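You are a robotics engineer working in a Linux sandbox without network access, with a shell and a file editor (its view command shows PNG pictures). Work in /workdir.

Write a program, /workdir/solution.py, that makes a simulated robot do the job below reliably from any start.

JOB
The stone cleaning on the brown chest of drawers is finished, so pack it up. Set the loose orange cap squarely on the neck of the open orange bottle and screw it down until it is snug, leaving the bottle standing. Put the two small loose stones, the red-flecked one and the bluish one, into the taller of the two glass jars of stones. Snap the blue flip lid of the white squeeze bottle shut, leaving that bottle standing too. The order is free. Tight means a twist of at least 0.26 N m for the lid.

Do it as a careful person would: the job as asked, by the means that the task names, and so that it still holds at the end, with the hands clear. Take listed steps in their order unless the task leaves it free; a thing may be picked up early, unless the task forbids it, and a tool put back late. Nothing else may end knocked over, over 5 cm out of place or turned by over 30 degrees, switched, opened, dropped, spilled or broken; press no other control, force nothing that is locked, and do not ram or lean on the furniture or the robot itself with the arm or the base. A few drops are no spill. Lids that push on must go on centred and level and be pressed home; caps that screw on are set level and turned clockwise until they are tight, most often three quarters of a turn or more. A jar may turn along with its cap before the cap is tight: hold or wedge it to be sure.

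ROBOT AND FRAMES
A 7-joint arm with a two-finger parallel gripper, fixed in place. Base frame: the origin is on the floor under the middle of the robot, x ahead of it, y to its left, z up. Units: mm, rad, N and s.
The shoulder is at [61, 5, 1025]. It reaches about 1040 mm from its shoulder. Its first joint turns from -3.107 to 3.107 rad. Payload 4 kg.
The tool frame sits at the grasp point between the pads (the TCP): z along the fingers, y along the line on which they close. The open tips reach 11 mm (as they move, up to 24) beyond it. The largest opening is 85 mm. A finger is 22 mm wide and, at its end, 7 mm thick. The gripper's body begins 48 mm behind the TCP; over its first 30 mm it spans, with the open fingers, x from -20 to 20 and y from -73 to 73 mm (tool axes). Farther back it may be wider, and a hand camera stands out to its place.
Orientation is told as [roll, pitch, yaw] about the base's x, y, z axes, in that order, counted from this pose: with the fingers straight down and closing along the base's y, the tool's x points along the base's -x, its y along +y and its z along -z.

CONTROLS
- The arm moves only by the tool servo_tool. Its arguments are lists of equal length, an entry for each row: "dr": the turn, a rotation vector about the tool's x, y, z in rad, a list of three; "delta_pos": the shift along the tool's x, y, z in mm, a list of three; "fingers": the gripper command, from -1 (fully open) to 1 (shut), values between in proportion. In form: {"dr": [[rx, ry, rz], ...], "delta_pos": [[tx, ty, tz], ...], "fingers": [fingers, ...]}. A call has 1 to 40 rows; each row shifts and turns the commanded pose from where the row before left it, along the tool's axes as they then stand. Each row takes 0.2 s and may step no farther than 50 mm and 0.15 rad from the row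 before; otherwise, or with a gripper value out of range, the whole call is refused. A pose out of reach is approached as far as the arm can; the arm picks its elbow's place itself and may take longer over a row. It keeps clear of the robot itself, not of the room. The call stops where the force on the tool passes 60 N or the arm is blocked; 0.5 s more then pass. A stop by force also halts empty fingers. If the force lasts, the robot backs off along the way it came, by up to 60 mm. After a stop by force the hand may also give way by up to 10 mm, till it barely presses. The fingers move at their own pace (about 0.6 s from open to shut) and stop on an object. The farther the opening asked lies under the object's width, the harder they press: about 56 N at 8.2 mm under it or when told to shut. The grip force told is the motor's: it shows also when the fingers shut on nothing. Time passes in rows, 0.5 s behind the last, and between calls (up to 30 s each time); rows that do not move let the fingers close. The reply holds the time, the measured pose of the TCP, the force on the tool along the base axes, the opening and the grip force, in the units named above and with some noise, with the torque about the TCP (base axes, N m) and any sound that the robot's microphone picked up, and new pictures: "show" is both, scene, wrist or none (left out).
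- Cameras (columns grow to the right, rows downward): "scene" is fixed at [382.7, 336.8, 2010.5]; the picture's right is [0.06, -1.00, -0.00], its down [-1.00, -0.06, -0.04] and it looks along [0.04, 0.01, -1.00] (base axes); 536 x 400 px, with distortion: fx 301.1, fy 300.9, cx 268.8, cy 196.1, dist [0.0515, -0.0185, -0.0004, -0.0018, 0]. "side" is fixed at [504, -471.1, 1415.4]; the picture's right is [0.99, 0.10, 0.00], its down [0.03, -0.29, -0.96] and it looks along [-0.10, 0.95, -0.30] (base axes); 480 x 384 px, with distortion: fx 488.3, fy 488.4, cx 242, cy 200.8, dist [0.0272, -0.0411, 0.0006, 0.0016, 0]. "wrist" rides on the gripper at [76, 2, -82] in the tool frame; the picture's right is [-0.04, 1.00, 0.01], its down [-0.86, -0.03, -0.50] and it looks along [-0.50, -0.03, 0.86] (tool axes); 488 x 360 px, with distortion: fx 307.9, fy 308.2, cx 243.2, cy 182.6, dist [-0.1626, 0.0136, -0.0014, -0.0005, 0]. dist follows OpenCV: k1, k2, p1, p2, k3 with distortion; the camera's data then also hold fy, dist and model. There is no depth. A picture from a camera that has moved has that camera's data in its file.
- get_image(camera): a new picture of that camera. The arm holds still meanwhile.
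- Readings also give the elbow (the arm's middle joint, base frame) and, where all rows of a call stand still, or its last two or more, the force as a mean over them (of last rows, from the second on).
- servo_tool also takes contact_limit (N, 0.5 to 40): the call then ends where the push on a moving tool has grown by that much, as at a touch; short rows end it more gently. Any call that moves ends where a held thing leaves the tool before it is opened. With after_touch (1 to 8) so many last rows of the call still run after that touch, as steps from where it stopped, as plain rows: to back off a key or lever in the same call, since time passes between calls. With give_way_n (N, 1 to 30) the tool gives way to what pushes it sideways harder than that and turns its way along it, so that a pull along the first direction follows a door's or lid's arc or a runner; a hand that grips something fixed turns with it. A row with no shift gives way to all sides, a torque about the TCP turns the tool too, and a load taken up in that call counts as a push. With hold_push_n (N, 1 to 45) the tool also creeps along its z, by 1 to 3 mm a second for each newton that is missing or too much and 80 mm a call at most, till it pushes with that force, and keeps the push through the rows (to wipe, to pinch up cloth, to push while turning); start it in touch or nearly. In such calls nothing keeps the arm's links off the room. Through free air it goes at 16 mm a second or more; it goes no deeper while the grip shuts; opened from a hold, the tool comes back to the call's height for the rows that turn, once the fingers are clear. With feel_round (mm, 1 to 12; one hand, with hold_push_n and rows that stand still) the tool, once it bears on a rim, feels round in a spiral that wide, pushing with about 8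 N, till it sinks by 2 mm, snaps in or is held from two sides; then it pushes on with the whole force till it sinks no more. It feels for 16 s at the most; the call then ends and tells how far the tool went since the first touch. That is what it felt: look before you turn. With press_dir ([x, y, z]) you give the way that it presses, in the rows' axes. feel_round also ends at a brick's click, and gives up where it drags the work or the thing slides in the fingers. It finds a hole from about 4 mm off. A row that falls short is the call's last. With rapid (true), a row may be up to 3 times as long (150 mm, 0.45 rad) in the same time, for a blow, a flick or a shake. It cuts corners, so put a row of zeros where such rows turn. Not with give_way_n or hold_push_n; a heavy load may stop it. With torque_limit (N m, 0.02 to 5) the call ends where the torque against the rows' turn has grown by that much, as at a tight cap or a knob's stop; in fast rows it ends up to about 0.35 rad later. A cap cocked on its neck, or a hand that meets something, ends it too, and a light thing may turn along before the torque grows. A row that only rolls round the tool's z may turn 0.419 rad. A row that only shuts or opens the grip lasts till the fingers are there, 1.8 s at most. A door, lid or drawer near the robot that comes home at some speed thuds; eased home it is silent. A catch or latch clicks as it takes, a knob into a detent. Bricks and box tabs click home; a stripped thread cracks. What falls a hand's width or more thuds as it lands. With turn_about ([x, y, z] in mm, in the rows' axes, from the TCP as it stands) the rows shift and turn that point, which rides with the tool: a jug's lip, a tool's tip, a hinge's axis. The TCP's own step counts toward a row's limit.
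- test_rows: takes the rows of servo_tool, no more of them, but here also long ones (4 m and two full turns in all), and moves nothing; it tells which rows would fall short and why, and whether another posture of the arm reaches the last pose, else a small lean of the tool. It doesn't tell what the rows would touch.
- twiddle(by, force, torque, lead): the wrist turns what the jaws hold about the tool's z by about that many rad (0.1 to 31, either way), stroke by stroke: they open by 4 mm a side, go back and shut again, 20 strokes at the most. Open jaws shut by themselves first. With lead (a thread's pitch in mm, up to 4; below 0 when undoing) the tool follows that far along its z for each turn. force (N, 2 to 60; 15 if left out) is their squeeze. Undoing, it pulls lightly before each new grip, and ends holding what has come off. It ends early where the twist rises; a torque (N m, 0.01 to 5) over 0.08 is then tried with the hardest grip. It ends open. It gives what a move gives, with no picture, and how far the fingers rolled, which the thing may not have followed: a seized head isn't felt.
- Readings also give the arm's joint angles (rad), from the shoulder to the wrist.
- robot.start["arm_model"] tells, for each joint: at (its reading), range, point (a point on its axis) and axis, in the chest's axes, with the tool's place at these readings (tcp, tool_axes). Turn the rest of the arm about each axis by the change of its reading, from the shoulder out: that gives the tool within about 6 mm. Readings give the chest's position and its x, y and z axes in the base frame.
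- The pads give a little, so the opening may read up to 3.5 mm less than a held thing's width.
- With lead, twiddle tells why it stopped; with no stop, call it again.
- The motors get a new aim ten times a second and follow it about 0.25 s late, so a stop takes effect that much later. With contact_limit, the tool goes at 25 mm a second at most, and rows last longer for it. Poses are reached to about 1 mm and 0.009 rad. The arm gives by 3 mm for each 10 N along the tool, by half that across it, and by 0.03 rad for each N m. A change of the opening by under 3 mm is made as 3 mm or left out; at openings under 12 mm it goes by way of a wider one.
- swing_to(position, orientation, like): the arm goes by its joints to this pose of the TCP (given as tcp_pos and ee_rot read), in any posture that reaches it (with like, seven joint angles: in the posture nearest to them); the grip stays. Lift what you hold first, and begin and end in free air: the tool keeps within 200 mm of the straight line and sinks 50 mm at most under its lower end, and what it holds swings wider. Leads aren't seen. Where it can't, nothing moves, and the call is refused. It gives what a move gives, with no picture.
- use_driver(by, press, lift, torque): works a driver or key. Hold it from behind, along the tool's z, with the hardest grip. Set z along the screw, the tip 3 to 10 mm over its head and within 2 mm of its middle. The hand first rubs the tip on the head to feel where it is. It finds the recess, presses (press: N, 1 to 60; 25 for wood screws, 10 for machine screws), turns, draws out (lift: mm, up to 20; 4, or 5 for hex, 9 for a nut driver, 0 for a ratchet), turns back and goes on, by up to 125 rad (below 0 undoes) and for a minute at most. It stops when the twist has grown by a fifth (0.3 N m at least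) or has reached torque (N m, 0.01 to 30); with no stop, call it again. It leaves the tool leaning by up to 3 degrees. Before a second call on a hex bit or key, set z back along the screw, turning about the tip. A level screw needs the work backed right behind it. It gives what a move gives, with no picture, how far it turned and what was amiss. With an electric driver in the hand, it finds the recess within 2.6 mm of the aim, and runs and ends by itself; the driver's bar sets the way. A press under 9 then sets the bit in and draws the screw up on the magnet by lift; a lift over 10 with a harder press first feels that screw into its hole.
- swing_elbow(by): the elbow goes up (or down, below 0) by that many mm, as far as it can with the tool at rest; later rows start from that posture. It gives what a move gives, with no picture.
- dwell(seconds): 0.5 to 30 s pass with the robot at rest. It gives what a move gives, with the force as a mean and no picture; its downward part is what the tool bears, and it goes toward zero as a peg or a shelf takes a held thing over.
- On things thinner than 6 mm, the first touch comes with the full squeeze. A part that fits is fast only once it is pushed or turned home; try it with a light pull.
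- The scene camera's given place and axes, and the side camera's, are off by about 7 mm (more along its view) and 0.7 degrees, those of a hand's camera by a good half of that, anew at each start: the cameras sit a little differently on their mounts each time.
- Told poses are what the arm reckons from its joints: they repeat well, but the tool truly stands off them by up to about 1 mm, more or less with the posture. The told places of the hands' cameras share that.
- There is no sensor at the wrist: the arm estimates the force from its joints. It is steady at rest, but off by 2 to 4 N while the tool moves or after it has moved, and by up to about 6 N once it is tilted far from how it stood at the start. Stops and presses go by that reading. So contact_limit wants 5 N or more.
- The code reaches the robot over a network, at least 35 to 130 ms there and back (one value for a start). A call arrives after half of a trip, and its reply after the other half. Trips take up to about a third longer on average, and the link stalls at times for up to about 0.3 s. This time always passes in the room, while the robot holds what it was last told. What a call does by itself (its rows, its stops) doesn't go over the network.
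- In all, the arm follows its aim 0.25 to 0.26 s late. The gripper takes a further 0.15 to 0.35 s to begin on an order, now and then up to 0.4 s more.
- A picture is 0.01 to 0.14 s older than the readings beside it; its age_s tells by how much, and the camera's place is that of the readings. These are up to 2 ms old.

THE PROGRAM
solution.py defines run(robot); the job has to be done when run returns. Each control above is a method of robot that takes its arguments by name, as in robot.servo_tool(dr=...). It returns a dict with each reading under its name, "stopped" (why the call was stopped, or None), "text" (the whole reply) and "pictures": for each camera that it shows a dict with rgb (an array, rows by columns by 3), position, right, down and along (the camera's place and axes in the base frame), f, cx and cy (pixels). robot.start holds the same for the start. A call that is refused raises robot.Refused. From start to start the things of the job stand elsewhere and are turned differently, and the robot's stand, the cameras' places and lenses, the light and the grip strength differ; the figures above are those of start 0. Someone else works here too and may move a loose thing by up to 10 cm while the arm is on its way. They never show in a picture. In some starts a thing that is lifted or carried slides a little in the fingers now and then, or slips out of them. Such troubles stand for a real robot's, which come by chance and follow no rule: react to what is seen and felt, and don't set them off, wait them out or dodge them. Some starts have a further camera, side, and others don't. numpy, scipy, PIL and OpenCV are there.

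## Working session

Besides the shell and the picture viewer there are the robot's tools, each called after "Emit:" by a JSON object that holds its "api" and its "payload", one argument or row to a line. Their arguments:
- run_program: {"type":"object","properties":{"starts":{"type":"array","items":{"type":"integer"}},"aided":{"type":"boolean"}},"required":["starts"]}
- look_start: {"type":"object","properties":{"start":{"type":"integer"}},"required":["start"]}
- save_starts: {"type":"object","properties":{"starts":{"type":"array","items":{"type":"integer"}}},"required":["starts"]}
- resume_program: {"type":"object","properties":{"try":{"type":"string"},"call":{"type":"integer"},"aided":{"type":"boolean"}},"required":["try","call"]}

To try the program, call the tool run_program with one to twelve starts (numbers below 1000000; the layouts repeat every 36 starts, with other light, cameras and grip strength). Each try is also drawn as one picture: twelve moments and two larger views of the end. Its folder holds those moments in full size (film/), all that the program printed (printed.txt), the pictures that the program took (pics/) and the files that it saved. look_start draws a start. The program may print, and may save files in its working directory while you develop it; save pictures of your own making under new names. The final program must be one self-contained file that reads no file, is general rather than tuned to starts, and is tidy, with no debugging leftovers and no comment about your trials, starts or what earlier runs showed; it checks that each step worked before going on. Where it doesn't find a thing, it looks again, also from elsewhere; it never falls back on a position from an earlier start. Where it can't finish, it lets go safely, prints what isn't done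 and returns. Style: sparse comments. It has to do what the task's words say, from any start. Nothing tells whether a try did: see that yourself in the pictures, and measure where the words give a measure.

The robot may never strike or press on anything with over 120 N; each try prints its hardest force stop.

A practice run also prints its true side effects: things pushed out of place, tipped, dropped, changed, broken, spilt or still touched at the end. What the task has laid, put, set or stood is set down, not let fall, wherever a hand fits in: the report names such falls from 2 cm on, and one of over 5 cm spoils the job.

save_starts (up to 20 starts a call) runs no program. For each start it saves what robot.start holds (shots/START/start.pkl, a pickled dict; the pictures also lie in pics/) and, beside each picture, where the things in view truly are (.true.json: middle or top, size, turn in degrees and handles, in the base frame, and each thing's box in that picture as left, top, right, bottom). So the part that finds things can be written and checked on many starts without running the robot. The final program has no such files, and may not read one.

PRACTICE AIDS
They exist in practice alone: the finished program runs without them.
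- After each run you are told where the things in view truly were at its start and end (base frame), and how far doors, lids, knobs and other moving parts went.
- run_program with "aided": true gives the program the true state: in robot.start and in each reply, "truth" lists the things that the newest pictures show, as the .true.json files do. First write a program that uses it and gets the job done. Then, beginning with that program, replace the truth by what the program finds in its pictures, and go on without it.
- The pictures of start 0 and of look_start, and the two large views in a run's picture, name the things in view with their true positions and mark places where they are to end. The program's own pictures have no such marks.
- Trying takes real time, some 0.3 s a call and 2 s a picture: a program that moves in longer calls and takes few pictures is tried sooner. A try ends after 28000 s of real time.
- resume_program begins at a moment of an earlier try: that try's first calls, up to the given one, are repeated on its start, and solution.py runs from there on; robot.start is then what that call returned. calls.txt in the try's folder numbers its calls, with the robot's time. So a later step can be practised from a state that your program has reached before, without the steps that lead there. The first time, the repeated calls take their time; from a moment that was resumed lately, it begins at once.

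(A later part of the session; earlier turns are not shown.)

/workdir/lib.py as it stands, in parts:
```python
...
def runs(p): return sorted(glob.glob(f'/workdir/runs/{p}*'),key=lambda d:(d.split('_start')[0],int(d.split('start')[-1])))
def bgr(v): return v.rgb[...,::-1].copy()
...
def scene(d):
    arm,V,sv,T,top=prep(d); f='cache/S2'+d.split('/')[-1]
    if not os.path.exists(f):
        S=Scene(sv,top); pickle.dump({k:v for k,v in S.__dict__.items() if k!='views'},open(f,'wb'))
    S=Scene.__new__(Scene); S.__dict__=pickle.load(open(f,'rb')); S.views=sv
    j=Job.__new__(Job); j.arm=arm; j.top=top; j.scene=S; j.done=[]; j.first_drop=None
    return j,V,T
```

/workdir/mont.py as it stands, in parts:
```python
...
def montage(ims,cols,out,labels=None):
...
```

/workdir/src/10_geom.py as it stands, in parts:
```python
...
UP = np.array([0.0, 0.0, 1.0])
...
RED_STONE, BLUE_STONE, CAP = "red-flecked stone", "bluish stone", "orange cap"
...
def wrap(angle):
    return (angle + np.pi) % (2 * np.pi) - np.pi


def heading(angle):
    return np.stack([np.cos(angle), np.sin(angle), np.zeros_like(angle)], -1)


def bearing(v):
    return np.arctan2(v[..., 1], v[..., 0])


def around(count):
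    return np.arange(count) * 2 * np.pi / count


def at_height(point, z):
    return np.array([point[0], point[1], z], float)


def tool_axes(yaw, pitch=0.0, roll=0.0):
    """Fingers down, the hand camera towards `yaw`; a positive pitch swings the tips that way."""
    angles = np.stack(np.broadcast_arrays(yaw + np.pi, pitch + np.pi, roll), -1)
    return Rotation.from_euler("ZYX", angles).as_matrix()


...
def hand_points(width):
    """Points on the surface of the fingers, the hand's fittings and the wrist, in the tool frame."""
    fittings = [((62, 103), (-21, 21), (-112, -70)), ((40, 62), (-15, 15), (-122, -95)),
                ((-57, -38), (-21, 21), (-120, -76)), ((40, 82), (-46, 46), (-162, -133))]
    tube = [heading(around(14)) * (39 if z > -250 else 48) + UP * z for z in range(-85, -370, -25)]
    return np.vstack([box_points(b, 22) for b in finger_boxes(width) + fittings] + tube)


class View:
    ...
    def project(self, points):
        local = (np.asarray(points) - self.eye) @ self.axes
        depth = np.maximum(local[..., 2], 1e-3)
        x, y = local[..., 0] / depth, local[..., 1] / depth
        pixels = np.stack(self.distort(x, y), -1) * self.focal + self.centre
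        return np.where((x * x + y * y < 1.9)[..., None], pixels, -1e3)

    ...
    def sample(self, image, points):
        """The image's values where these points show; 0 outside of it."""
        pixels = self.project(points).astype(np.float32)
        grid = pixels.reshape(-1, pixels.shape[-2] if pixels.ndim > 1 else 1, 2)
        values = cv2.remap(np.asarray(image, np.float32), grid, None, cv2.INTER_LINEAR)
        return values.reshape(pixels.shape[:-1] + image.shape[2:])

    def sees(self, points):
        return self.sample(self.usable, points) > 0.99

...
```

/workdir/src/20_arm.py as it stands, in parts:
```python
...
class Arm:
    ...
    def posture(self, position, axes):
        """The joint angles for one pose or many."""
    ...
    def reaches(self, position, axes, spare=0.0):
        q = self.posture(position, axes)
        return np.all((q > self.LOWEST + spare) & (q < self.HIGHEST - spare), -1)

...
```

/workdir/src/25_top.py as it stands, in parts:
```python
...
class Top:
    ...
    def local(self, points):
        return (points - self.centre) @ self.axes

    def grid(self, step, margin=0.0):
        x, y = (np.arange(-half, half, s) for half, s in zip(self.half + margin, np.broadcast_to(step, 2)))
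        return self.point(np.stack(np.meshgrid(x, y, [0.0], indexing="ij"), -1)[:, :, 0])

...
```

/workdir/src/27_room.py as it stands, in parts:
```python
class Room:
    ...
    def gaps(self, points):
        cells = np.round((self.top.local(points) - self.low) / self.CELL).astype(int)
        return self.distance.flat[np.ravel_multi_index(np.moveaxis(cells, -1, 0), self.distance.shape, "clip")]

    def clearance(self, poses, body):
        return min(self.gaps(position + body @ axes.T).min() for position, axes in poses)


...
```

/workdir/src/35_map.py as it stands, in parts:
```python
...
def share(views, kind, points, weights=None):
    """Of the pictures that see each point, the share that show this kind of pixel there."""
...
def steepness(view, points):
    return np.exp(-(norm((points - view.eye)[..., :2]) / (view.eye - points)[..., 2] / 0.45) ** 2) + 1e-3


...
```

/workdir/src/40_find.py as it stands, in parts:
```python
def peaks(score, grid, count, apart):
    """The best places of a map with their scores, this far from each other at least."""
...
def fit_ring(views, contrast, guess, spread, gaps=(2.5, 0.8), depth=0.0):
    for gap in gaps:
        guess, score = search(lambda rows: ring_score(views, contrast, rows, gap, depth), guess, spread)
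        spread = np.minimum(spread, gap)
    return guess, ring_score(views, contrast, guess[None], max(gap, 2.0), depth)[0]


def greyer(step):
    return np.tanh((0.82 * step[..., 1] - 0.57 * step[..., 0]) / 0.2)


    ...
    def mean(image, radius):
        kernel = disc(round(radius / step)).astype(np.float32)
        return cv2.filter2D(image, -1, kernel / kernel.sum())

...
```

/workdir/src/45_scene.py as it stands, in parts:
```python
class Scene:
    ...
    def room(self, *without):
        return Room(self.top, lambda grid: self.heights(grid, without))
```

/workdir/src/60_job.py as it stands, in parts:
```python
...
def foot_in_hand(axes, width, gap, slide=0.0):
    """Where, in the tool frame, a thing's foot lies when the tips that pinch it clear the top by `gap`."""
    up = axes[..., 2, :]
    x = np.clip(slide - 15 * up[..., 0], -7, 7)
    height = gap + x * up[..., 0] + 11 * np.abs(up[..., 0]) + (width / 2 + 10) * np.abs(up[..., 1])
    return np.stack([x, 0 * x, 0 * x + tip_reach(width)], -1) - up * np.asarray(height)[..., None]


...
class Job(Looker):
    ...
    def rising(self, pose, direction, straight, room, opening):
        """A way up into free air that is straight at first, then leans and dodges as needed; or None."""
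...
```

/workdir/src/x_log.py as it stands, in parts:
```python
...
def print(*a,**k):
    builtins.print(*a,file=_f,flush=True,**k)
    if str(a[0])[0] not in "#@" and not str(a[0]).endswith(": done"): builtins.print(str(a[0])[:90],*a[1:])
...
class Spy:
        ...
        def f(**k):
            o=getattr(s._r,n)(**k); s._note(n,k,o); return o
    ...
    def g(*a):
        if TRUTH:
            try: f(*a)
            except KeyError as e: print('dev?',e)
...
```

```bash
cd /workdir && sed -n 331,600p src/60_job.py; cat src/x_log.py
```

```text
        return poses[np.argmax(runs)], (max(runs) - 1) * 2 * np.pi / 48

    def pick_cap(self, room, mouth):
        """Take the cap with a lean of the tool that also lets it turn on the bottle."""
        width, height = 2 * mouth[3] + 6.5, 1.45 * mouth[3]
        views = self.look_at_small(CAP)
        guess = [*self.scene.small[CAP][:2], self.top.z + height - 1, width / 2]
        cap, _ = fit_ring(views, more_orange, guess, [8, 8, 0, 0], depth=height - 2)
        strokes = {pitch: self.plan_turns(room, mouth, pitch, foot_in_hand(tool_axes(0, pitch), width, 6))[1]
                   for pitch in np.arange(-6, 9) * 0.1}

        def locate(view):
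            ring, score = fit_ring([view], more_orange, cap, [10, 10, 0, 2], depth=height - 2)
            print("# cap close", ring - cap, score)
            return ring[:3] if score > 0.45 else None

        self.pick(CAP, width, 6, {p: 14 * abs(p) + 5 / stroke for p, stroke in strokes.items() if stroke > 0.7}, locate)

    def sees_mouth(self, mouth):
        """From just above, look past the held cap whether the mouth is at this place."""
        arm, hover = self.arm, self.arm.aim
        rim = mouth[:3] + heading(around(20)) * mouth[3]
        for aside in (0, 20, 40, 60):
            self.approach(moved([hover], -aside * unit(hover[1][:, 0] * [1, 1, 0])))
            view = self.snap()
            if view.sees(rim).mean() > 0.7:
                break
        ring, score = fit_ring([view], hollow, mouth, [8, 8, 0, 0])
        print("# mouth close", aside, (ring - mouth)[:2], score)
        arm.aim = arm.pose
        self.approach([hover])
        return score > 0.35 and norm(ring - mouth) < 3.5

    def seat_cap(self, seated):
        """Dab the cap down in widening rings until it slides over the neck."""
        arm = self.arm
        for offset in [0 * UP, *heading(around(6)) * 1.1, *heading(around(12)) * 2.1, *heading(around(18)) * 3.1]:
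            arm.move(moved([seated], 21 * UP + offset), step=5, contact_limit=9)
            arm.move(moved([seated], -10 * UP + offset), step=2, contact_limit=6)
            self.check_load()
            if not arm.stopped:
                break
            if arm.position[2] < seated[0][2] + 8:
                print("# seat", offset[:2], arm.position - seated[0])
                return
            arm.shift(4 * UP)
            arm.settle()
        raise Trouble("the cap did not go over the neck")

    def tighten(self, screwer, mouth, yaw):
        """Run the cap down until the bottle turns along, then wrench it; tell whether that worked."""
        def bottle_turn(near):
            yaws = yaw - near + np.arange(-0.7, 0.7, 0.02)
            turn = yaw - bottle_yaw([self.snap()], self.top, at_height(screwer.cap(), mouth[2]), yaws)
            lags.append(round(np.degrees(turn)))
            return turn

        turn, lags = 0.0, []
        for _ in range(32):
            screwer.twist(0.3, 10)
            turn = bottle_turn(turn)
            if turn > 0.26:
                break
        else:
            return False
        for _ in range(18):
            if turn > -0.2:
                screwer.turn_bottle_back(turn + 0.4)
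                turn = bottle_turn(-0.4)
            before, held = turn, screwer.wrench()
            turn = bottle_turn(before + 0.2)
            if held and turn > before + 0.22:
                break
        print("# lags", len(lags), *lags[13:], screwer.total)
        return screwer.total > 0.7 * screwer.THREAD

    def screw_cap(self):
        arm, top = self.arm, self.top
        if self.scene.mouth is None:
            raise Trouble("the orange bottle was not found")
        views = self.circle(self.scene.mouth[:3], 200)
        self.calibrate(views)
        mouth, score = fit_ring(views, hollow, self.scene.mouth, [5, 5, 12, 2])
        print("# mouth", score); dev_err(BOTTLE, mouth)
        if score < 0.45:
            raise Trouble("the bottle's open mouth was not found")
        yaw = bottle_yaw(views, top, mouth, np.arange(-0.2, 3.4, 0.02))
        room = self.scene.room(BOTTLE)
        picked = not self.load
        if picked:
            self.pick_cap(room, mouth)
        seated, stroke = self.plan_turns(room, mouth, self.load.pitch, self.load.foot)
        way = self.rising(seated, UP, 32, room, self.load.opening)
        if stroke < 0.65 or not way:
            raise Trouble("the hand has no room at the bottle")
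        self.carry_to(way)
        self.approach(way[:2:-1])
        if not self.sees_mouth(mouth) and picked:
            raise Trouble("the bottle is no longer where it was seen")
        self.seat_cap(seated)
        dev_bottle(self)
        screwer = Screwer(arm, self.load, stroke)
        tight = self.tighten(screwer, mouth, yaw)
        for _ in range(0 if tight else int(min(screwer.total, screwer.THREAD) / 0.3) + 3):
            screwer.twist(-0.3, 25)
        dev_twist(screwer, 0, 0)
        low = arm.pose
        self.way_out = self.rising(low, UP, 32, room, self.load.opening) or moved([low], 32 * UP)
        if not tight:
            place = np.r_[screwer.cap()[:2], mouth[2:]]
            screwer.ease(rise=32)
            if self.sees_mouth(place):
                self.withdraw()
                self.put_back()
                raise Trouble("the cap did not take the thread")
            arm.move([low], step=3)
        screwer.release()
        self.let_go(self.load.opening)
        self.withdraw()
        dev_bottle(self)
        if not tight:
            raise Trouble("the cap is on, but may not be tight")

    # ------------------------------------------------------------ the flip lid

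    def plan_flap(self, lid):
        arm, room, body = self.arm, self.scene.room(LID), hand_points(0)
        plans = []
        for lean, side, yaw in itertools.product(np.arange(0, 1.25, 0.15), around(16), around(12)):
            axes = rot(heading(side) * lean) @ tool_axes(yaw + lid[4])
            if (lean == 0 and side) or not arm.reaches(lid[:3] + UP * 15 - 24 * axes[:, 2], axes):
                continue
            places, leverage = flap_push(lid, axes)
            if arm.reaches(np.array(places), axes, 0.02).all():
                merit = min(leverage, 18) - 10 * lean - abs(arm.posture(places[0], axes)[6]) - abs(np.sin(2 * yaw))
                plans.append((merit, [(place, axes) for place in places], lean, leverage))
        for need in (14, 5):
            for _, path, lean, leverage in sorted(plans, key=lambda plan: -plan[0]):
                if room.clearance(path, body) >= need:
                    ways = [self.rising(pose, -pose[1][:, 2], 40, room, 0) for pose in (path[0], path[-1])]
                    if all(ways) and room.clearance(ways[0] + ways[1], body) >= need:
                        print("# flap", lean, leverage, need)
                        return path, *ways
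        raise Trouble("the hand has no room at the flip lid")

    def measure_lid(self):
        if self.scene.lid is None:
            raise Trouble("the blue lid was not found")
        guess, spread = [*self.scene.lid, 19, 0, 1.4], [16, 16, 14, 3, np.pi, 1.4]
        if self.hinge is not None:  # a flap that is down hides which side its hinge is on
            guess[4], spread[4] = self.hinge, 0.05
        lid, score = fit_lid(self.circle(self.scene.lid, 230), guess, spread)
        print("# lid", lid, score)
        if score < 0.45:
            raise Trouble("the blue lid is no longer where it was seen")
        return lid

    def shut_lid(self):
        arm, lid = self.arm, self.measure_lid()
        path, way_in, way_out = self.plan_flap(lid)
        self.travel(way_in[-1])
        seen, score = fit_lid([self.snap()], lid, [10, 10, 0, 0, 0, 0])
        print("# lid close", (seen - lid)[:2], score)
        arm.grip(0)
        self.way_out = way_in
        self.approach(way_in[::-1])
        self.hinge, arm.heard = lid[4], ""
        arm.move(path, step=3, contact_limit=9)
        if norm(arm.position - path[-1][0]) > 8:
            raise Trouble("the flap did not fold down")
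        self.way_out = way_out
        arm.shift(-16 * UP, step=1.5, contact_limit=6)
        rest = arm.pose
        if "click" not in arm.heard:
            arm.bear_down(52, 8)
        print("# press", arm.position - rest[0], arm.aim[0] - rest[0], arm.force, arm.heard)
        if "click" not in arm.heard and 24 < arm.force[2] < 48:
            arm.shift((arm.aim[0] - arm.position) * (52 / arm.force[2] - 1))  # the stretched arm gives more
            print("# thrust", arm.position - rest[0], arm.force, arm.heard, arm.stopped)
        arm.move([rest], step=8)
        self.withdraw()
        dev_lid(self)
        if "click" not in arm.heard:
            raise Trouble("the lid did not click")

    # ------------------------------------------------------------ the whole job

    def recover(self):
        """Bring the hand into free air after a trouble."""
        arm = self.arm
        arm.settle()
        if self.load and arm.width < 8:
            self.load = None
        if not self.way_out and self.room.clearance([arm.pose], hand_points(round(arm.width))) < 20:
            self.way_out = self.rising(arm.pose, UP, 5, self.room, round(arm.width)) or []
        self.withdraw()

    def attempt(self, name, step):
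        """Try a step a few times, looking anew after each failure; the hand ends empty."""
        for _ in range(3):
            carried = self.load
            try:
                if self.scene is None:
                    self.survey()
                if not self.load:
                    self.arm.grip(OPEN)
                step()
                self.done.append(name)
                self.scene.small.pop(name, None)
                return
            except Trouble as trouble:
                print(f"{name}: {trouble}")
                self.scene = None
                self.recover()
                if carried and self.load:
                    self.put_back()
        if self.load:
            self.put_back()

    def work(self):
        self.survey(self.get_ready())
        steps = {CAP: self.screw_cap, RED_STONE: lambda: self.pack_stone(RED_STONE),
                 BLUE_STONE: lambda: self.pack_stone(BLUE_STONE), LID: self.shut_lid}
        for name in 2 * list(steps):
            TAG[0] = name
            if name not in self.done:
                self.attempt(name, steps[name])


def run(robot):
    job = Job(robot)
    try:
        job.work()
    except (Trouble, robot.Refused) as trouble:
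        print("gave up:", trouble)
    for name in (CAP, RED_STONE, BLUE_STONE, LID):
        print(f"{name}: {'done' if name in job.done else 'NOT done'}")
import pickle, builtins
_f=open('out.txt','w')
def print(*a,**k):
    builtins.print(*a,file=_f,flush=True,**k)
    if str(a[0])[0] not in "#@" and not str(a[0]).endswith(": done"): builtins.print(str(a[0])[:90],*a[1:])
np.set_printoptions(precision=2,suppress=True,linewidth=200)
LOG=[]; TRUTH={}; TAG=['']
class Spy:
    def __init__(s,r):
        s._r=r; s.start=r.start; s.Refused=r.Refused; s._note('start',{},r.start)
    def _note(s,n,k,o):
        LOG.append((n,TAG[0],k,o))
        for t in o.get('truth') or []: TRUTH[t['name']]=t
    def __getattr__(s,n):
        def f(**k):
            o=getattr(s._r,n)(**k); s._note(n,k,o); return o
        return f
_run=run
def run(robot):
    try: _run(Spy(robot))
    except Exception:
        import traceback; print(traceback.format_exc()); builtins.print('EXCEPTION')
    finally: pickle.dump(LOG,open('log.pkl','wb'))
TN={RED_STONE:'jasper stone',BLUE_STONE:'sodalite stone',CAP:'lid',BOTTLE:'cleaner bottle',JAR:'tall jar',LID:'cream cleanser flip lid'}
def dev(f):
    def g(*a):
        if TRUTH:
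            try: f(*a)
            except KeyError as e: print('dev?',e)
    return g
def _c(n): return np.array(TRUTH[TN[n]]['centre'])
@dev
def dev_scene(j):
    s=j.scene
    print('@ z',j.top.z-TRUTH['tall jar']['foot_top_z'][0],j.top.half.round(),{n[:3]:int(norm((p[:3]-_c(n))[:2])) for n,p in [*s.small.items(),(BOTTLE,s.mouth),(LID,s.lid)]+[(JAR,p) for p in s.jars[:1]] if p is not None})
@dev
def dev_err(n,p): print('@ err',n[:8],p[:2]-_c(n)[:2])
@dev
def dev_held(j,n,foot):
    j.robot.get_image(camera='wrist'); t=TRUTH[TN[n]]
    print('@ held',(_c(n)-j.arm.position)@j.arm.axes-foot,t['tilt'],j.arm.width)
@dev
def dev_jar(j,n):
    a=_c(n); o=j.robot.get_image(camera='wrist'); t=TRUTH['tall jar']; rim=at_height(t['centre'],t['foot_top_z'][1]-.268*t['size'][2]); R=rot(UP*np.radians(t['yaw']+122))
    F=[f for f in o['truth'] if f['name']=='field stone' and norm((f['centre']-rim)[:2])<50]
    print('@ JAR k%.2f'%(t['size'][2]/225),((a-rim)@R).round(),'to',[((_c(k)-rim)@R).round() for k in (RED_STONE,BLUE_STONE) if k==n or k in j.done],'stack',[(*((f['centre']-rim)@R).round().astype(int).tolist()[:2],f['tilt']) for f in sorted(F,key=lambda f:-f['centre'][2])])
B0=[]
def dev_turn(j,total):
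    B0.append(TRUTH['cleaner bottle']['yaw']); a=j.arm
    j.robot.get_image(camera='wrist'); b=TRUTH['cleaner bottle']; d=np.degrees(wrap(np.radians(B0[0]-b['yaw']))); m=-a.moment@a.axes[:,2]
    print('%d:%d%s'%(np.degrees(total),m*100,'/%d'%d if abs(d)>.5 else ''),end=' ')
    return abs(d)>14 or m>.8
@dev
def dev_bottle(j):
    j.robot.get_image(camera='wrist'); b=TRUTH['cleaner bottle']; c=TRUTH['lid']
    print('@ bottle',b['centre'],b['yaw'],b['tilt'],'cap',c['centre'],c['yaw'],c['tilt'])
@dev
def dev_lid(j):
    j.robot.get_image(camera='wrist'); b=TRUTH['cream cleanser']
    print('@ lid',TRUTH[TN[LID]]['now'],b['centre'],b['yaw'],b['tilt'])
TW=[]
def dev_twist(s,angle,push):
    a=s.arm
    if push!=10: TW.append('%d:%d'%(a.force[2],100*(a.moment+np.cross(a.position-s.cap(),a.force)/1000)[2]))
    if push==0: print('# tw',*TW,'sunk %.1f'%(s.level-s.cap()[2]),'G',a.reply['gripper_force'])
```

```bash
cd /workdir && cat lib.py t14.py t30.py ed.py mont.py; ls runs | tr '\n' ' '; ls cache 2>/dev/null | head
```

```text
import pickle,glob,sys,time,os
for f in sorted(glob.glob('/workdir/src/[0-9]*.py')): exec(compile(open(f).read(),f,'exec'))
from mont import montage
np.set_printoptions(precision=1,suppress=True,linewidth=200)
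def load(d):
    L=pickle.load(open(d+'/log.pkl','rb'))
    class R: start=L[0][3]
    arm=Arm(R); V=[]; T={}; S=[]
    for n,tag,k,o in L:
        if 'tcp_pos' in o: arm.read(o)
        for t in o.get('truth') or []: T[t['name']]=t
        for c,p in o['pictures'].items():
            v=View(p); v.width=arm.width; v.tag=tag; v.T=dict(T); v.pose=arm.pose
            if c=='wrist': v.mask_fingers(*arm.pose,arm.width); V.append(v)
            if c=='scene': S.append(v)
    return arm,V,S,T
def runs(p): return sorted(glob.glob(f'/workdir/runs/{p}*'),key=lambda d:(d.split('_start')[0],int(d.split('start')[-1])))
def bgr(v): return v.rgb[...,::-1].copy()
def draw(im,v,P,c=(0,255,0),sc=1,off=(0,0)):
    for p in v.project(np.reshape(P,(-1,3))): cv2.circle(im,tuple(np.round((p-off+.5)*sc-.5).astype(int)),0 if sc<2 else 1,c,-1)
def loadc(d):
    arm,V,S,T=load(d)
    f=d+'/mount.npy'; f='/workdir/cache/'+d.split('/')[-1]+'.npy'; os.makedirs('/workdir/cache',exist_ok=True)
    if not os.path.exists(f):
        c=Calibration()
        for v in V[1:30]: c.add(v)
        c.solve(); np.save(f,c.mount)
    m=np.load(f)
    for v in V: v.correct(m); v.usable[:]=True; v.mask_fingers(*v.pose,v.width)
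    return arm,V,S,T
def prep(d):
    arm,V,S,T=loadc(d); z0=T['tall jar']['foot_top_z'][0]
    top=rough_top(S[0],arm.shoulder)
    top=Top(S[0].on_level(S[0].project(top.grid(10.).reshape(-1,3)),z0),z0,arm.shoulder)
    sv=[v for v in V if v.tag in('first','survey')]
    for v in V: classify(v,top)
    top=exact_top(sv,top,arm.shoulder)
    return arm,V,sv,T,top
def tbox(t,g=0,k=1):
    s=np.array(t['size'])/2*k+g
    return np.array(t['centre'])+box_points([(-a,a) for a in s],30)@rot(UP*np.radians(t['yaw'])).T
def scene(d):
    arm,V,sv,T,top=prep(d); f='cache/S2'+d.split('/')[-1]
    if not os.path.exists(f):
        S=Scene(sv,top); pickle.dump({k:v for k,v in S.__dict__.items() if k!='views'},open(f,'wb'))
    S=Scene.__new__(Scene); S.__dict__=pickle.load(open(f,'rb')); S.views=sv
    j=Job.__new__(Job); j.arm=arm; j.top=top; j.scene=S; j.done=[]; j.first_drop=None
    return j,V,T
from lib import *
import lib
ims=[]
for d in sum([runs(a) for a in sys.argv[1:]],[]):
    out=[]; lib.print=lambda *a: out.append(a)
    j,V,T=scene(d); S=j.scene; t=time.time(); s=d[-2:]+' '
    for n in (RED_STONE,BLUE_STONE):
        try: j.plan_pick(n,30,4,{pitch: 12 * abs(pitch) for pitch in np.arange(-8, 11) * 0.08}); o=out[-1][1]; s+='%s p%.2f r%.2f s%d f%d q%.1f| '%(n[0],*o[1:5],o[5][6])
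        except Trouble as e: s+='NONE | '
    try: j.plan_drop(S.jars[0],foot_in_hand(DOWN,30,4)); s+='drop p%.1f f%d | '%out[-1][1][:2]
    except Trouble as e: s+=str(e)
    room=S.room(BOTTLE); turns = {pitch: j.plan_turns(room, S.mouth, pitch, foot_in_hand(tool_axes(0,pitch), 40, 6)) for pitch in np.arange(-6, 9) * 0.1}
    try: j.plan_pick(CAP,40,6,{pitch: 14 * abs(pitch) + 5 / stroke for pitch, (_, stroke) in turns.items() if stroke > 0.7}); o=out[-1][1]; s+='cap p%.2f f%d s%.1f| '%(o[1],o[4],turns[o[1]][1])
    except Trouble as e: s+=str(e)
    print(s,'%.0fs'%(time.time()-t),flush=True)
    R=S.room(); top=j.top
    h=(R.distance<0).sum(2)*4-30
    im=cv2.resize(cv2.applyColorMap(np.clip(h*.7,0,255).astype(np.uint8),cv2.COLORMAP_TURBO),None,fx=1.3,fy=1.3,interpolation=0)
    ims.append(np.ascontiguousarray(np.rot90(im[45:,45:])))
montage(ims,4,'v/a.png')
from lib import *
ims=[]
for s in ('010_start4','011_start9','010_start15','010_start13','011_start6','011_start12'):
    j,V,T=scene('/workdir/runs/'+s); p=np.array(T['sodalite stone']['centre']); top=j.top
    v=max([v for v in V if v.sees(p) and v.tag in('survey','first')],key=lambda v:steepness(v,p))
    c=v.project(p).astype(int); im=cv2.copyMakeBorder(bgr(v),150,150,150,150,0)[c[1]:c[1]+300,c[0]:c[0]+300]; ims.append(cv2.resize(im,None,fx=1.3,fy=1.3))
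    print(s[4:],'z',int(top.z),'wall',(top.half[1]-top.local(p)[1]).round(),'rob',(top.local(j.arm.shoulder)-top.local(p))[:2].round(),*['%s %s %s y%d'%(n[:6],(top.local(np.array(t['centre']))-top.local(p))[:2].round(),t['size'],t['yaw']-np.degrees(bearing(top.along))) for n,t in T.items() if 'size' in t and 'stone' not in n and norm((t['centre']-p)[:2])<230])
montage(ims,3,'v/a.png')
def sub(f,a,b):
    import glob; f=glob.glob('/workdir/src/'+f+'*')[0]
    s=open(f).read(); assert a in s,(f,a); open(f,'w').write(s.replace(a,b))
def between(f,a,b,new):
    import glob; f=glob.glob('/workdir/src/'+f+'*')[0]
    s=open(f).read(); i=s.index(a); j=s.index(b,i) if b else len(s); open(f,'w').write(s[:i]+new+s[j:])
import cv2,numpy as np,sys
def montage(ims,cols,out,labels=None):
    h=max(i.shape[0] for i in ims);w=max(i.shape[1] for i in ims)
    rows=(len(ims)+cols-1)//cols
    M=np.zeros((rows*h,cols*w,3),np.uint8)
    for k,i in enumerate(ims):
        if i.ndim==2:i=np.dstack([i]*3)
        y,x=k//cols*h,k%cols*w
        M[y:y+i.shape[0],x:x+i.shape[1]]=i
        if labels is not None:
            cv2.putText(M,str(labels[k]),(x+3,y+14),0,0.5,(0,0,0),3);cv2.putText(M,str(labels[k]),(x+3,y+14),0,0.5,(0,255,255),1)
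    cv2.imwrite(out,M)
if __name__=='__main__':
    out,cols,sc=sys.argv[1],int(sys.argv[2]),float(sys.argv[3])
    fs=sys.argv[4:]
    montage([cv2.resize(cv2.imread(f),None,fx=sc,fy=sc,interpolation=cv2.INTER_CUBIC if sc>1 else cv2.INTER_AREA) for f in fs],cols,out,[f.replace('/pics','')[-22:-4] for f in fs])
002_start0 003_start5 004_start5 005_start5 006_start0 006_start4 007_start0 007_start4 010_start1 010_start11 010_start13 010_start15 010_start16 010_start18 010_start19 010_start2 010_start3 010_start4 010_start7 010_start8 011_start0 011_start10 011_start12 011_start14 011_start17 011_start38 011_start40 011_start49 011_start5 011_start51 011_start6 011_start9 012_start5 013_start10 014_start10 014_start3 015_start2 015_start5 016_start10 016_start5 017_start0 017_start1 017_start14 017_start16 017_start19 017_start2 017_start7 017_start8 018_start1 018_start11 018_start17 018_start3 018_start8 019_start1 019_start11 019_start3600 019_start3610 019_start3614 019_start3619 020_start1 020_start11 020_start3600 020_start3614 020_start3619 010_start1.npy
010_start11.npy
010_start13.npy
010_start15.npy
010_start16.npy
010_start18.npy
010_start19.npy
010_start2.npy
010_start3.npy
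010_start4.npy
```

```bash
cd /workdir && time python t30.py
```

```text
start4 z 862 wall 242.0 rob [ 603. -406.] cleane [ -58. -124.] [107.0, 66.0, 266.0] y251 tall j [104.  34.] [124.0, 121.0, 252.0] y-73 wooden [-207.  -42.] [134.0, 134.0, 207.0] y-79 sock r [-155.  110.] [128.0, 96.0, 262.0] y-27
start9 z 767 wall 230.0 rob [ 425. -355.] cleane [  86. -112.] [94.0, 58.0, 235.0] y65 tall j [104.  37.] [110.0, 107.0, 223.0] y259 wooden [-96. -11.] [104.0, 104.0, 177.0] y257 sock r [-44. 102.] [118.0, 81.0, 246.0] y-38
start15 z 873 wall 28.0 rob [ 254. -695.] tall j [  80. -182.] [125.0, 122.0, 254.0] y262 mounte [220. -18.] [284.0, 82.0, 315.0] y-5 sock r [ -91. -113.] [142.0, 90.0, 256.0] y-67
start13 z 752 wall 73.0 rob [   6. -513.] tall j [  74. -109.] [110.0, 107.0, 223.0] y-88 sock r [-107.  -13.] [125.0, 88.0, 245.0] y-76
start6 z 763 wall 216.0 rob [-189. -418.] tall j [141.  51.] [111.0, 108.0, 224.0] y-94 sock r [-9. 87.] [113.0, 86.0, 263.0] y-40 wooden [-59. -75.] [104.0, 104.0, 193.0] y-132
start12 z 764 wall 255.0 rob [-400. -402.] cleane [ 76. -67.] [96.0, 59.0, 238.0] y-91 tall j [-73.  94.] [111.0, 109.0, 225.0] y-105 short  [156.  41.] [96.0, 94.0, 163.0] y-122 mounte [ 69. 200.] [253.0, 70.0, 306.0] y1
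real	0m2.390s
user	0m2.339s
sys	0m0.232s
```

View /workdir/v/a.png

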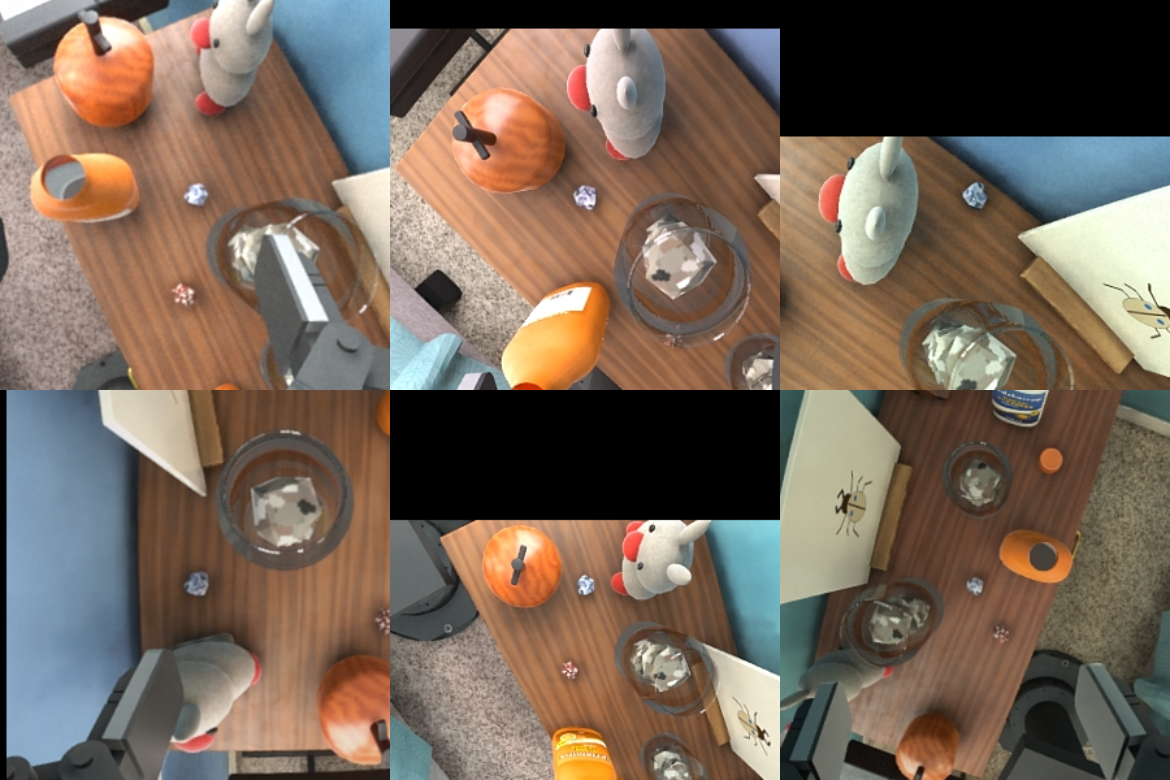

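```bash
cd /workdir && cat > t31.py <<'E'
from lib import *
import lib
def best(j,room,name,width=30,gap=4,extra=18,rolls=np.arange(-3,4)*.07,n=3):
    arm=j.arm; body=hand_points(width+extra)
    yaw,pitch,roll,slide=(a.ravel() for a in np.meshgrid(around(72),np.arange(-8,11)*.08,rolls,[-4,0,4]))
    axes=tool_axes(yaw,pitch,roll); feet=foot_in_hand(axes,width,gap,slide)
    P=at_height(j.scene.small[name],j.top.z)-np.einsum('nij,nj->ni',axes,feet)
    ok=np.flatnonzero(arm.reaches(P,axes,.02))
    c=np.array([room.clearance([(P[i],axes[i])],body) for i in ok])
    print(' reach',len(ok),'/',len(yaw),'free>2:',(c>2).sum())
    for k in np.argsort(-c)[:n]:
        i=ok[k]; pts=P[i]+body@axes[i].T; g=room.gaps(pts); m=g.argmin()
        ways=[j.rising((P[i],axes[i]),d,55,room,width+extra) for d in (UP,-axes[i][:,2])]
        print('  yaw %d p%.2f r%.2f c%.0f'%(np.degrees(wrap(yaw[i]-bearing(j.top.along))),pitch[i],roll[i],c[k]),body[m].round(),(j.top.local(pts[m])-j.top.local(j.scene.small[name])).round(),[w and int(room.clearance(w,body)) for w in ways],arm.posture(P[i],axes[i]))
if __name__=='__main__':
  for s in ('010_start4','011_start9','010_start15','010_start13','011_start6','011_start12'):
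    j,V,T=scene('/workdir/runs/'+s); print(s,j.arm.hand,j.arm.upper,j.arm.fore)
    best(j,j.scene.room(BLUE_STONE),BLUE_STONE,n=2)
E
time python t31.py
```

```text
010_start4 309.50008077543373 420.7896743029705 314.38805638891563
 reach 10365 / 28728 free>2: 0
  yaw 163 p0.08 r-0.14 c2 [ 20. -69. -95.] [-35. -78. 105.] [None, -2] [1.  1.1 0.  0.5 0.1 1.4 0.2]
  yaw 153 p0.08 r-0.14 c2 [-20.  69. -95.] [ 45.  36. 121.] [None, None] [1.  1.2 0.  0.3 0.1 1.5 0.1]
011_start9 309.50006462034867 420.80411119664694 314.40077926112076
 reach 23397 / 28728 free>2: 0
  yaw 91 p-0.64 r-0.07 c-2 [-14.  56. -45.] [51. 29. 66.] [-2, None] [ 0.7  1.3  0.   0.5 -0.3  1.9 -0.6]
  yaw 91 p-0.64 r-0.07 c-2 [-14.  56. -45.] [51. 27. 66.] [-2, None] [ 0.7  1.3  0.   0.5 -0.3  1.9 -0.6]
010_start15 309.5006462028795 420.85295531812534 314.405995489908
 reach 9308 / 28728 free>2: 0
  yaw -160 p-0.64 r-0.21 c-2 [ 20.   7. -75.] [-62. -36.  70.] [-2, -2] [0.6 1.2 0.  0.5 0.7 1.4 1.3]
  yaw -160 p-0.64 r-0.21 c-2 [ 20.   0. -95.] [-67. -49.  84.] [-2, -2] [0.6 1.2 0.  0.5 0.7 1.4 1.3]
010_start13 309.5002100160838 420.85754121792803 314.36540840238774
 reach 23435 / 28728 free>2: 0
  yaw -5 p0.00 r-0.07 c2 [ 103.  -21. -112.] [109.  20. 127.] [2, -2] [ 0.   0.8  0.   1.5 -0.   0.9 -1.7]
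  yaw 54 p0.80 r-0.07 c-2 [-20. -40. -37.] [-65. -15.  27.] [-2, -2] [ 0.5  0.8  0.   2.1  1.8  0.7 -2.8]
011_start6 309.50008077543373 420.7812376995913 314.3714681710158
 reach 21154 / 28728 free>2: 0
  yaw 171 p0.56 r-0.14 c2 [ 14. -56. -23.] [ -7. -62.  40.] [2, -2] [ 0.8  0.8  0.   1.7 -0.7  1.   2.6]
  yaw 171 p0.56 r-0.14 c2 [ 14. -56. -23.] [ -7. -62.  40.] [2, -2] [ 0.8  0.8  0.   1.7 -0.7  1.   2.6]
011_start12 309.50003231017604 420.87354395352526 314.3555948285317
 reach 23105 / 28728 free>2: 8
  yaw -105 p-0.24 r0.21 c6 [  0. -69. -60.] [ 43. -32.  93.] [6, 3] [ 0.9  0.7  0.   1.8  0.2  0.4 -2.9]
  yaw 169 p-0.16 r-0.21 c6 [-57. -21. -76.] [ 40. -49. 100.] [6, 3] [0.9 0.7 0.  1.7 0.  0.4 2.2]
real	0m16.294s
user	0m15.348s
sys	0m1.094s
```

```bash
cd /workdir && cat > t32.py <<'E'
from lib import *
ims=[]
for d in runs('010')+runs('011'):
    if int(d.split('start')[-1])>35: continue
    j,V,T=scene(d); top=j.top; g=top.grid(3.0,20)
    w=[steepness(v,g)*v.sees(g) for v in j.scene.views]
    im=sum(v.sample(v.rgb,g+UP*30)*x[...,None]**4 for v,x in zip(j.scene.views,w))/(sum(x**4 for x in w)[...,None]+1e-12)
    ims.append(np.ascontiguousarray(np.rot90(im[...,::-1].astype(np.uint8))))
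montage(ims,4,'v/a.png',[d.split('start')[-1] for d in runs('010')+runs('011') if int(d.split('start')[-1])<36])
print([(n,t.get('size')) for n,t in T.items()])
E
time python t32.py
```

```text
[('cleaner bottle', [96.0, 59.0, 239.0]), ('jasper stone', [33.0, 27.0, 21.0]), ('tall jar', [112.0, 109.0, 226.0]), ('sodalite stone', [30.0, 29.0, 20.0]), ('cream cleanser flip lid', None), ('field stone', [59.0, 65.0, 27.0]), ('sock rabbit', [132.0, 85.0, 253.0]), ('wooden urn', [107.0, 107.0, 192.0]), ('cream cleanser', [79.0, 45.0, 202.0]), ('lid', [38.0, 38.0, 23.0]), ('baseball glove', [94.0, 203.0, 148.0]), ('short jar', [96.0, 94.0, 164.0]), ('watering can', [333.0, 113.0, 169.0]), ('piano key a sharp seven', None), ('piano key c eight', None), ('piano key g sharp seven', None), ('piano key b seven', None), ('piano key f sharp seven', None), ('piano key a seven', None), ('mounted sketch', [256.0, 65.0, 292.0]), ('model car', [70.0, 30.0, 22.0])]
real	0m9.733s
user	0m9.481s
sys	0m0.346s
```

View /workdir/v/a.png

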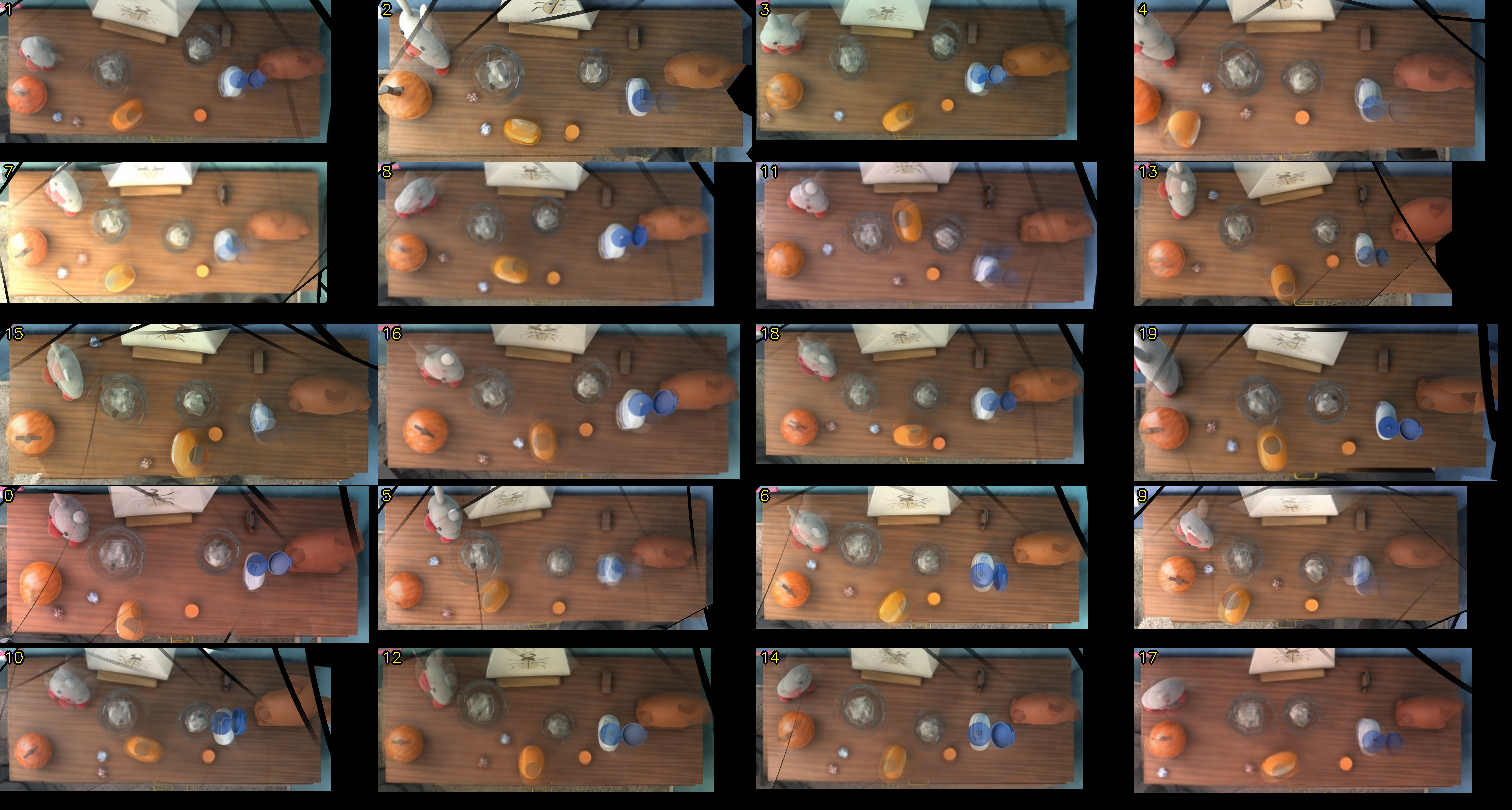

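```bash
cd /workdir && cat > t33.py <<'E'
from lib import *
def warmer(step): return -greyer(step)
def find_urn(views, top):
    grid = top.grid(6.0)
    column = np.mean([share(views, "warm", grid + UP * h) for h in (30, 60, 90)], 0)
    return sorted([fit_ring(views, warmer, [*place[:2], 1.105 * top.z, 58], [25, 25, 0, 13], (4.0, 2.0), 20)
            for place, _ in peaks(cv2.GaussianBlur(column, (0, 0), 4), grid, 3, 100)],key=lambda f:-f[1])
for d in runs('010')+runs('011'):
    j,V,T=scene(d); t=time.time(); F=find_urn(j.scene.views,j.top); u=T['wooden urn']
    print(d[-2:],(F[0][0][:2]-u['centre'][:2]),'%.1f'%(F[0][0][3]-u['size'][0]/2),'h/z %.3f h/r %.2f'%(u['size'][2]/j.top.z,u['size'][2]/u['size'][0]*2),[round(float(f[1]),2) for f in F],'%.0fs'%(time.time()-t),flush=True)
E
time python t33.py
```

```text
t1 [-0.7 -0.1] -1.5 h/z 0.232 h/r 3.21 [0.56, 0.29, 0.27] 4s
t2 [-2.5  0.7] 4.7 h/z 0.248 h/r 3.31 [0.37, 0.25, 0.24] 2s
t3 [-1.1 -0.5] 0.1 h/z 0.240 h/r 3.42 [0.57, 0.34, 0.27] 3s
t4 [ -73.9 -142.5] -33.3 h/z 0.240 h/r 3.09 [0.33, 0.33, 0.25] 3s
t7 [  7.6 -24.8] -15.6 h/z 0.240 h/r 3.35 [0.22, 0.2, 0.16] 4s
t8 [-1.5  0.3] -0.8 h/z 0.234 h/r 3.25 [0.58, 0.39, 0.24] 4s
11 [1.4 1. ] 1.9 h/z 0.250 h/r 3.64 [0.57, 0.31, 0.19] 3s
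13 [ 0.3 -0.2] -1.1 h/z 0.233 h/r 3.21 [0.44, 0.24, 0.12] 3s
15 [-0.3  2.5] -1.5 h/z 0.229 h/r 3.08 [0.46, 0.25, 0.15] 3s
16 [-1.8  2.7] 1.1 h/z 0.241 h/r 3.34 [0.46, 0.35, 0.21] 4s
18 [-1.6  1.3] -0.1 h/z 0.234 h/r 3.43 [0.58, 0.35, 0.33] 4s
19 [-0.3  2.6] -1.6 h/z 0.228 h/r 3.17 [0.4, 0.29, 0.16] 2s
t0 [-1.7  1.3] 2.1 h/z 0.255 h/r 3.41 [0.54, 0.23, 0.18] 4s
t5 [2.6 2.7] 2.1 h/z 0.245 h/r 3.61 [0.37, 0.23, 0.15] 4s
t6 [-1.4  0.7] 0.9 h/z 0.253 h/r 3.71 [0.53, 0.38, 0.21] 4s
t9 [-0.9  1.1] -1.2 h/z 0.231 h/r 3.40 [0.35, 0.23, 0.18] 4s
10 [0.5 1.1] 0.8 h/z 0.243 h/r 3.57 [0.45, 0.27, 0.23] 4s
12 [-0.9  0.7] 1.3 h/z 0.255 h/r 3.75 [0.52, 0.25, 0.25] 4s
14 [-1.1  0.1] 1.0 h/z 0.244 h/r 3.38 [0.52, 0.27, 0.21] 4s
17 [ 0.1 -0.3] 1.6 h/z 0.248 h/r 3.59 [0.47, 0.31, 0.22] 4s
38 [-327.6 -212. ] -41.3 h/z 0.248 h/r 3.31 [0.37, 0.34, 0.23] 4s
40 [1.4 1.7] 1.0 h/z 0.240 h/r 3.09 [0.34, 0.28, 0.19] 4s
49 [-0.   1.9] -0.7 h/z 0.233 h/r 3.21 [0.29, 0.27, 0.22] 4s
51 [-1.  -0.4] -1.1 h/z 0.229 h/r 3.08 [0.38, 0.25, 0.2] 4s
real	1m31.483s
user	1m31.005s
sys	0m0.290s
```

```bash
cd /workdir && cat > t34.py <<'E'
from lib import *
np.set_printoptions(precision=2)
ims=[]
for d in ['010_start2','010_start4','010_start7','011_start9','011_start38','011_start49','011_start0','010_start15']:
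    j,V,T=scene('/workdir/runs/'+d); u=T['wooden urn']; c=at_height(u['centre'],j.top.z*1.105); r=u['size'][0]/2
    X=np.vstack([v.sample(v.tint,p)[v.sees(p)] for v in j.scene.views for p in [c+heading(around(30))*(r-4)]])
    print(d,len(X)//30,np.percentile(X,[15,50,85],axis=0).T.ravel())
    v=max([v for v in j.scene.views if v.sees(c)],key=lambda v:steepness(v,c)); p=v.project(c).astype(int)
    f=v.tint[...,0]-.6*v.tint[...,1]+.25*v.tint[...,2]
    for im in (bgr(v),cv2.applyColorMap(np.clip(f*300+100,0,255).astype(np.uint8),cv2.COLORMAP_TURBO)):
        ims.append(cv2.copyMakeBorder(im,80,80,80,80,0)[p[1]:p[1]+160,p[0]:p[0]+160])
montage(ims,8,'v/a.png')
E
time python t34.py
```

```text
010_start2 5 [-0.04  0.22  0.3  -0.59 -0.28  0.05 -0.14  0.26  0.63]
010_start4 5 [-0.06  0.26  0.46 -0.63 -0.22  0.02 -0.24  0.18  0.57]
010_start7 4 [-0.32 -0.02  0.27 -0.11  0.01  0.18 -0.09  0.21  0.4 ]
011_start9 4 [-0.03  0.24  0.31 -0.31 -0.2   0.06 -0.04  0.28  0.62]
011_start38 6 [-0.06  0.25  0.37 -0.46 -0.19  0.08 -0.17  0.26  0.69]
011_start49 6 [ 0.02  0.25  0.3  -0.09 -0.03  0.09 -0.06  0.24  0.62]
011_start0 3 [-0.01  0.25  0.33 -0.54 -0.38 -0.2  -0.16  0.15  0.44]
010_start15 4 [-0.02  0.2   0.29 -0.33 -0.17  0.04 -0.02  0.32  0.58]
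real	0m3.754s
user	0m3.449s
sys	0m0.320s
```

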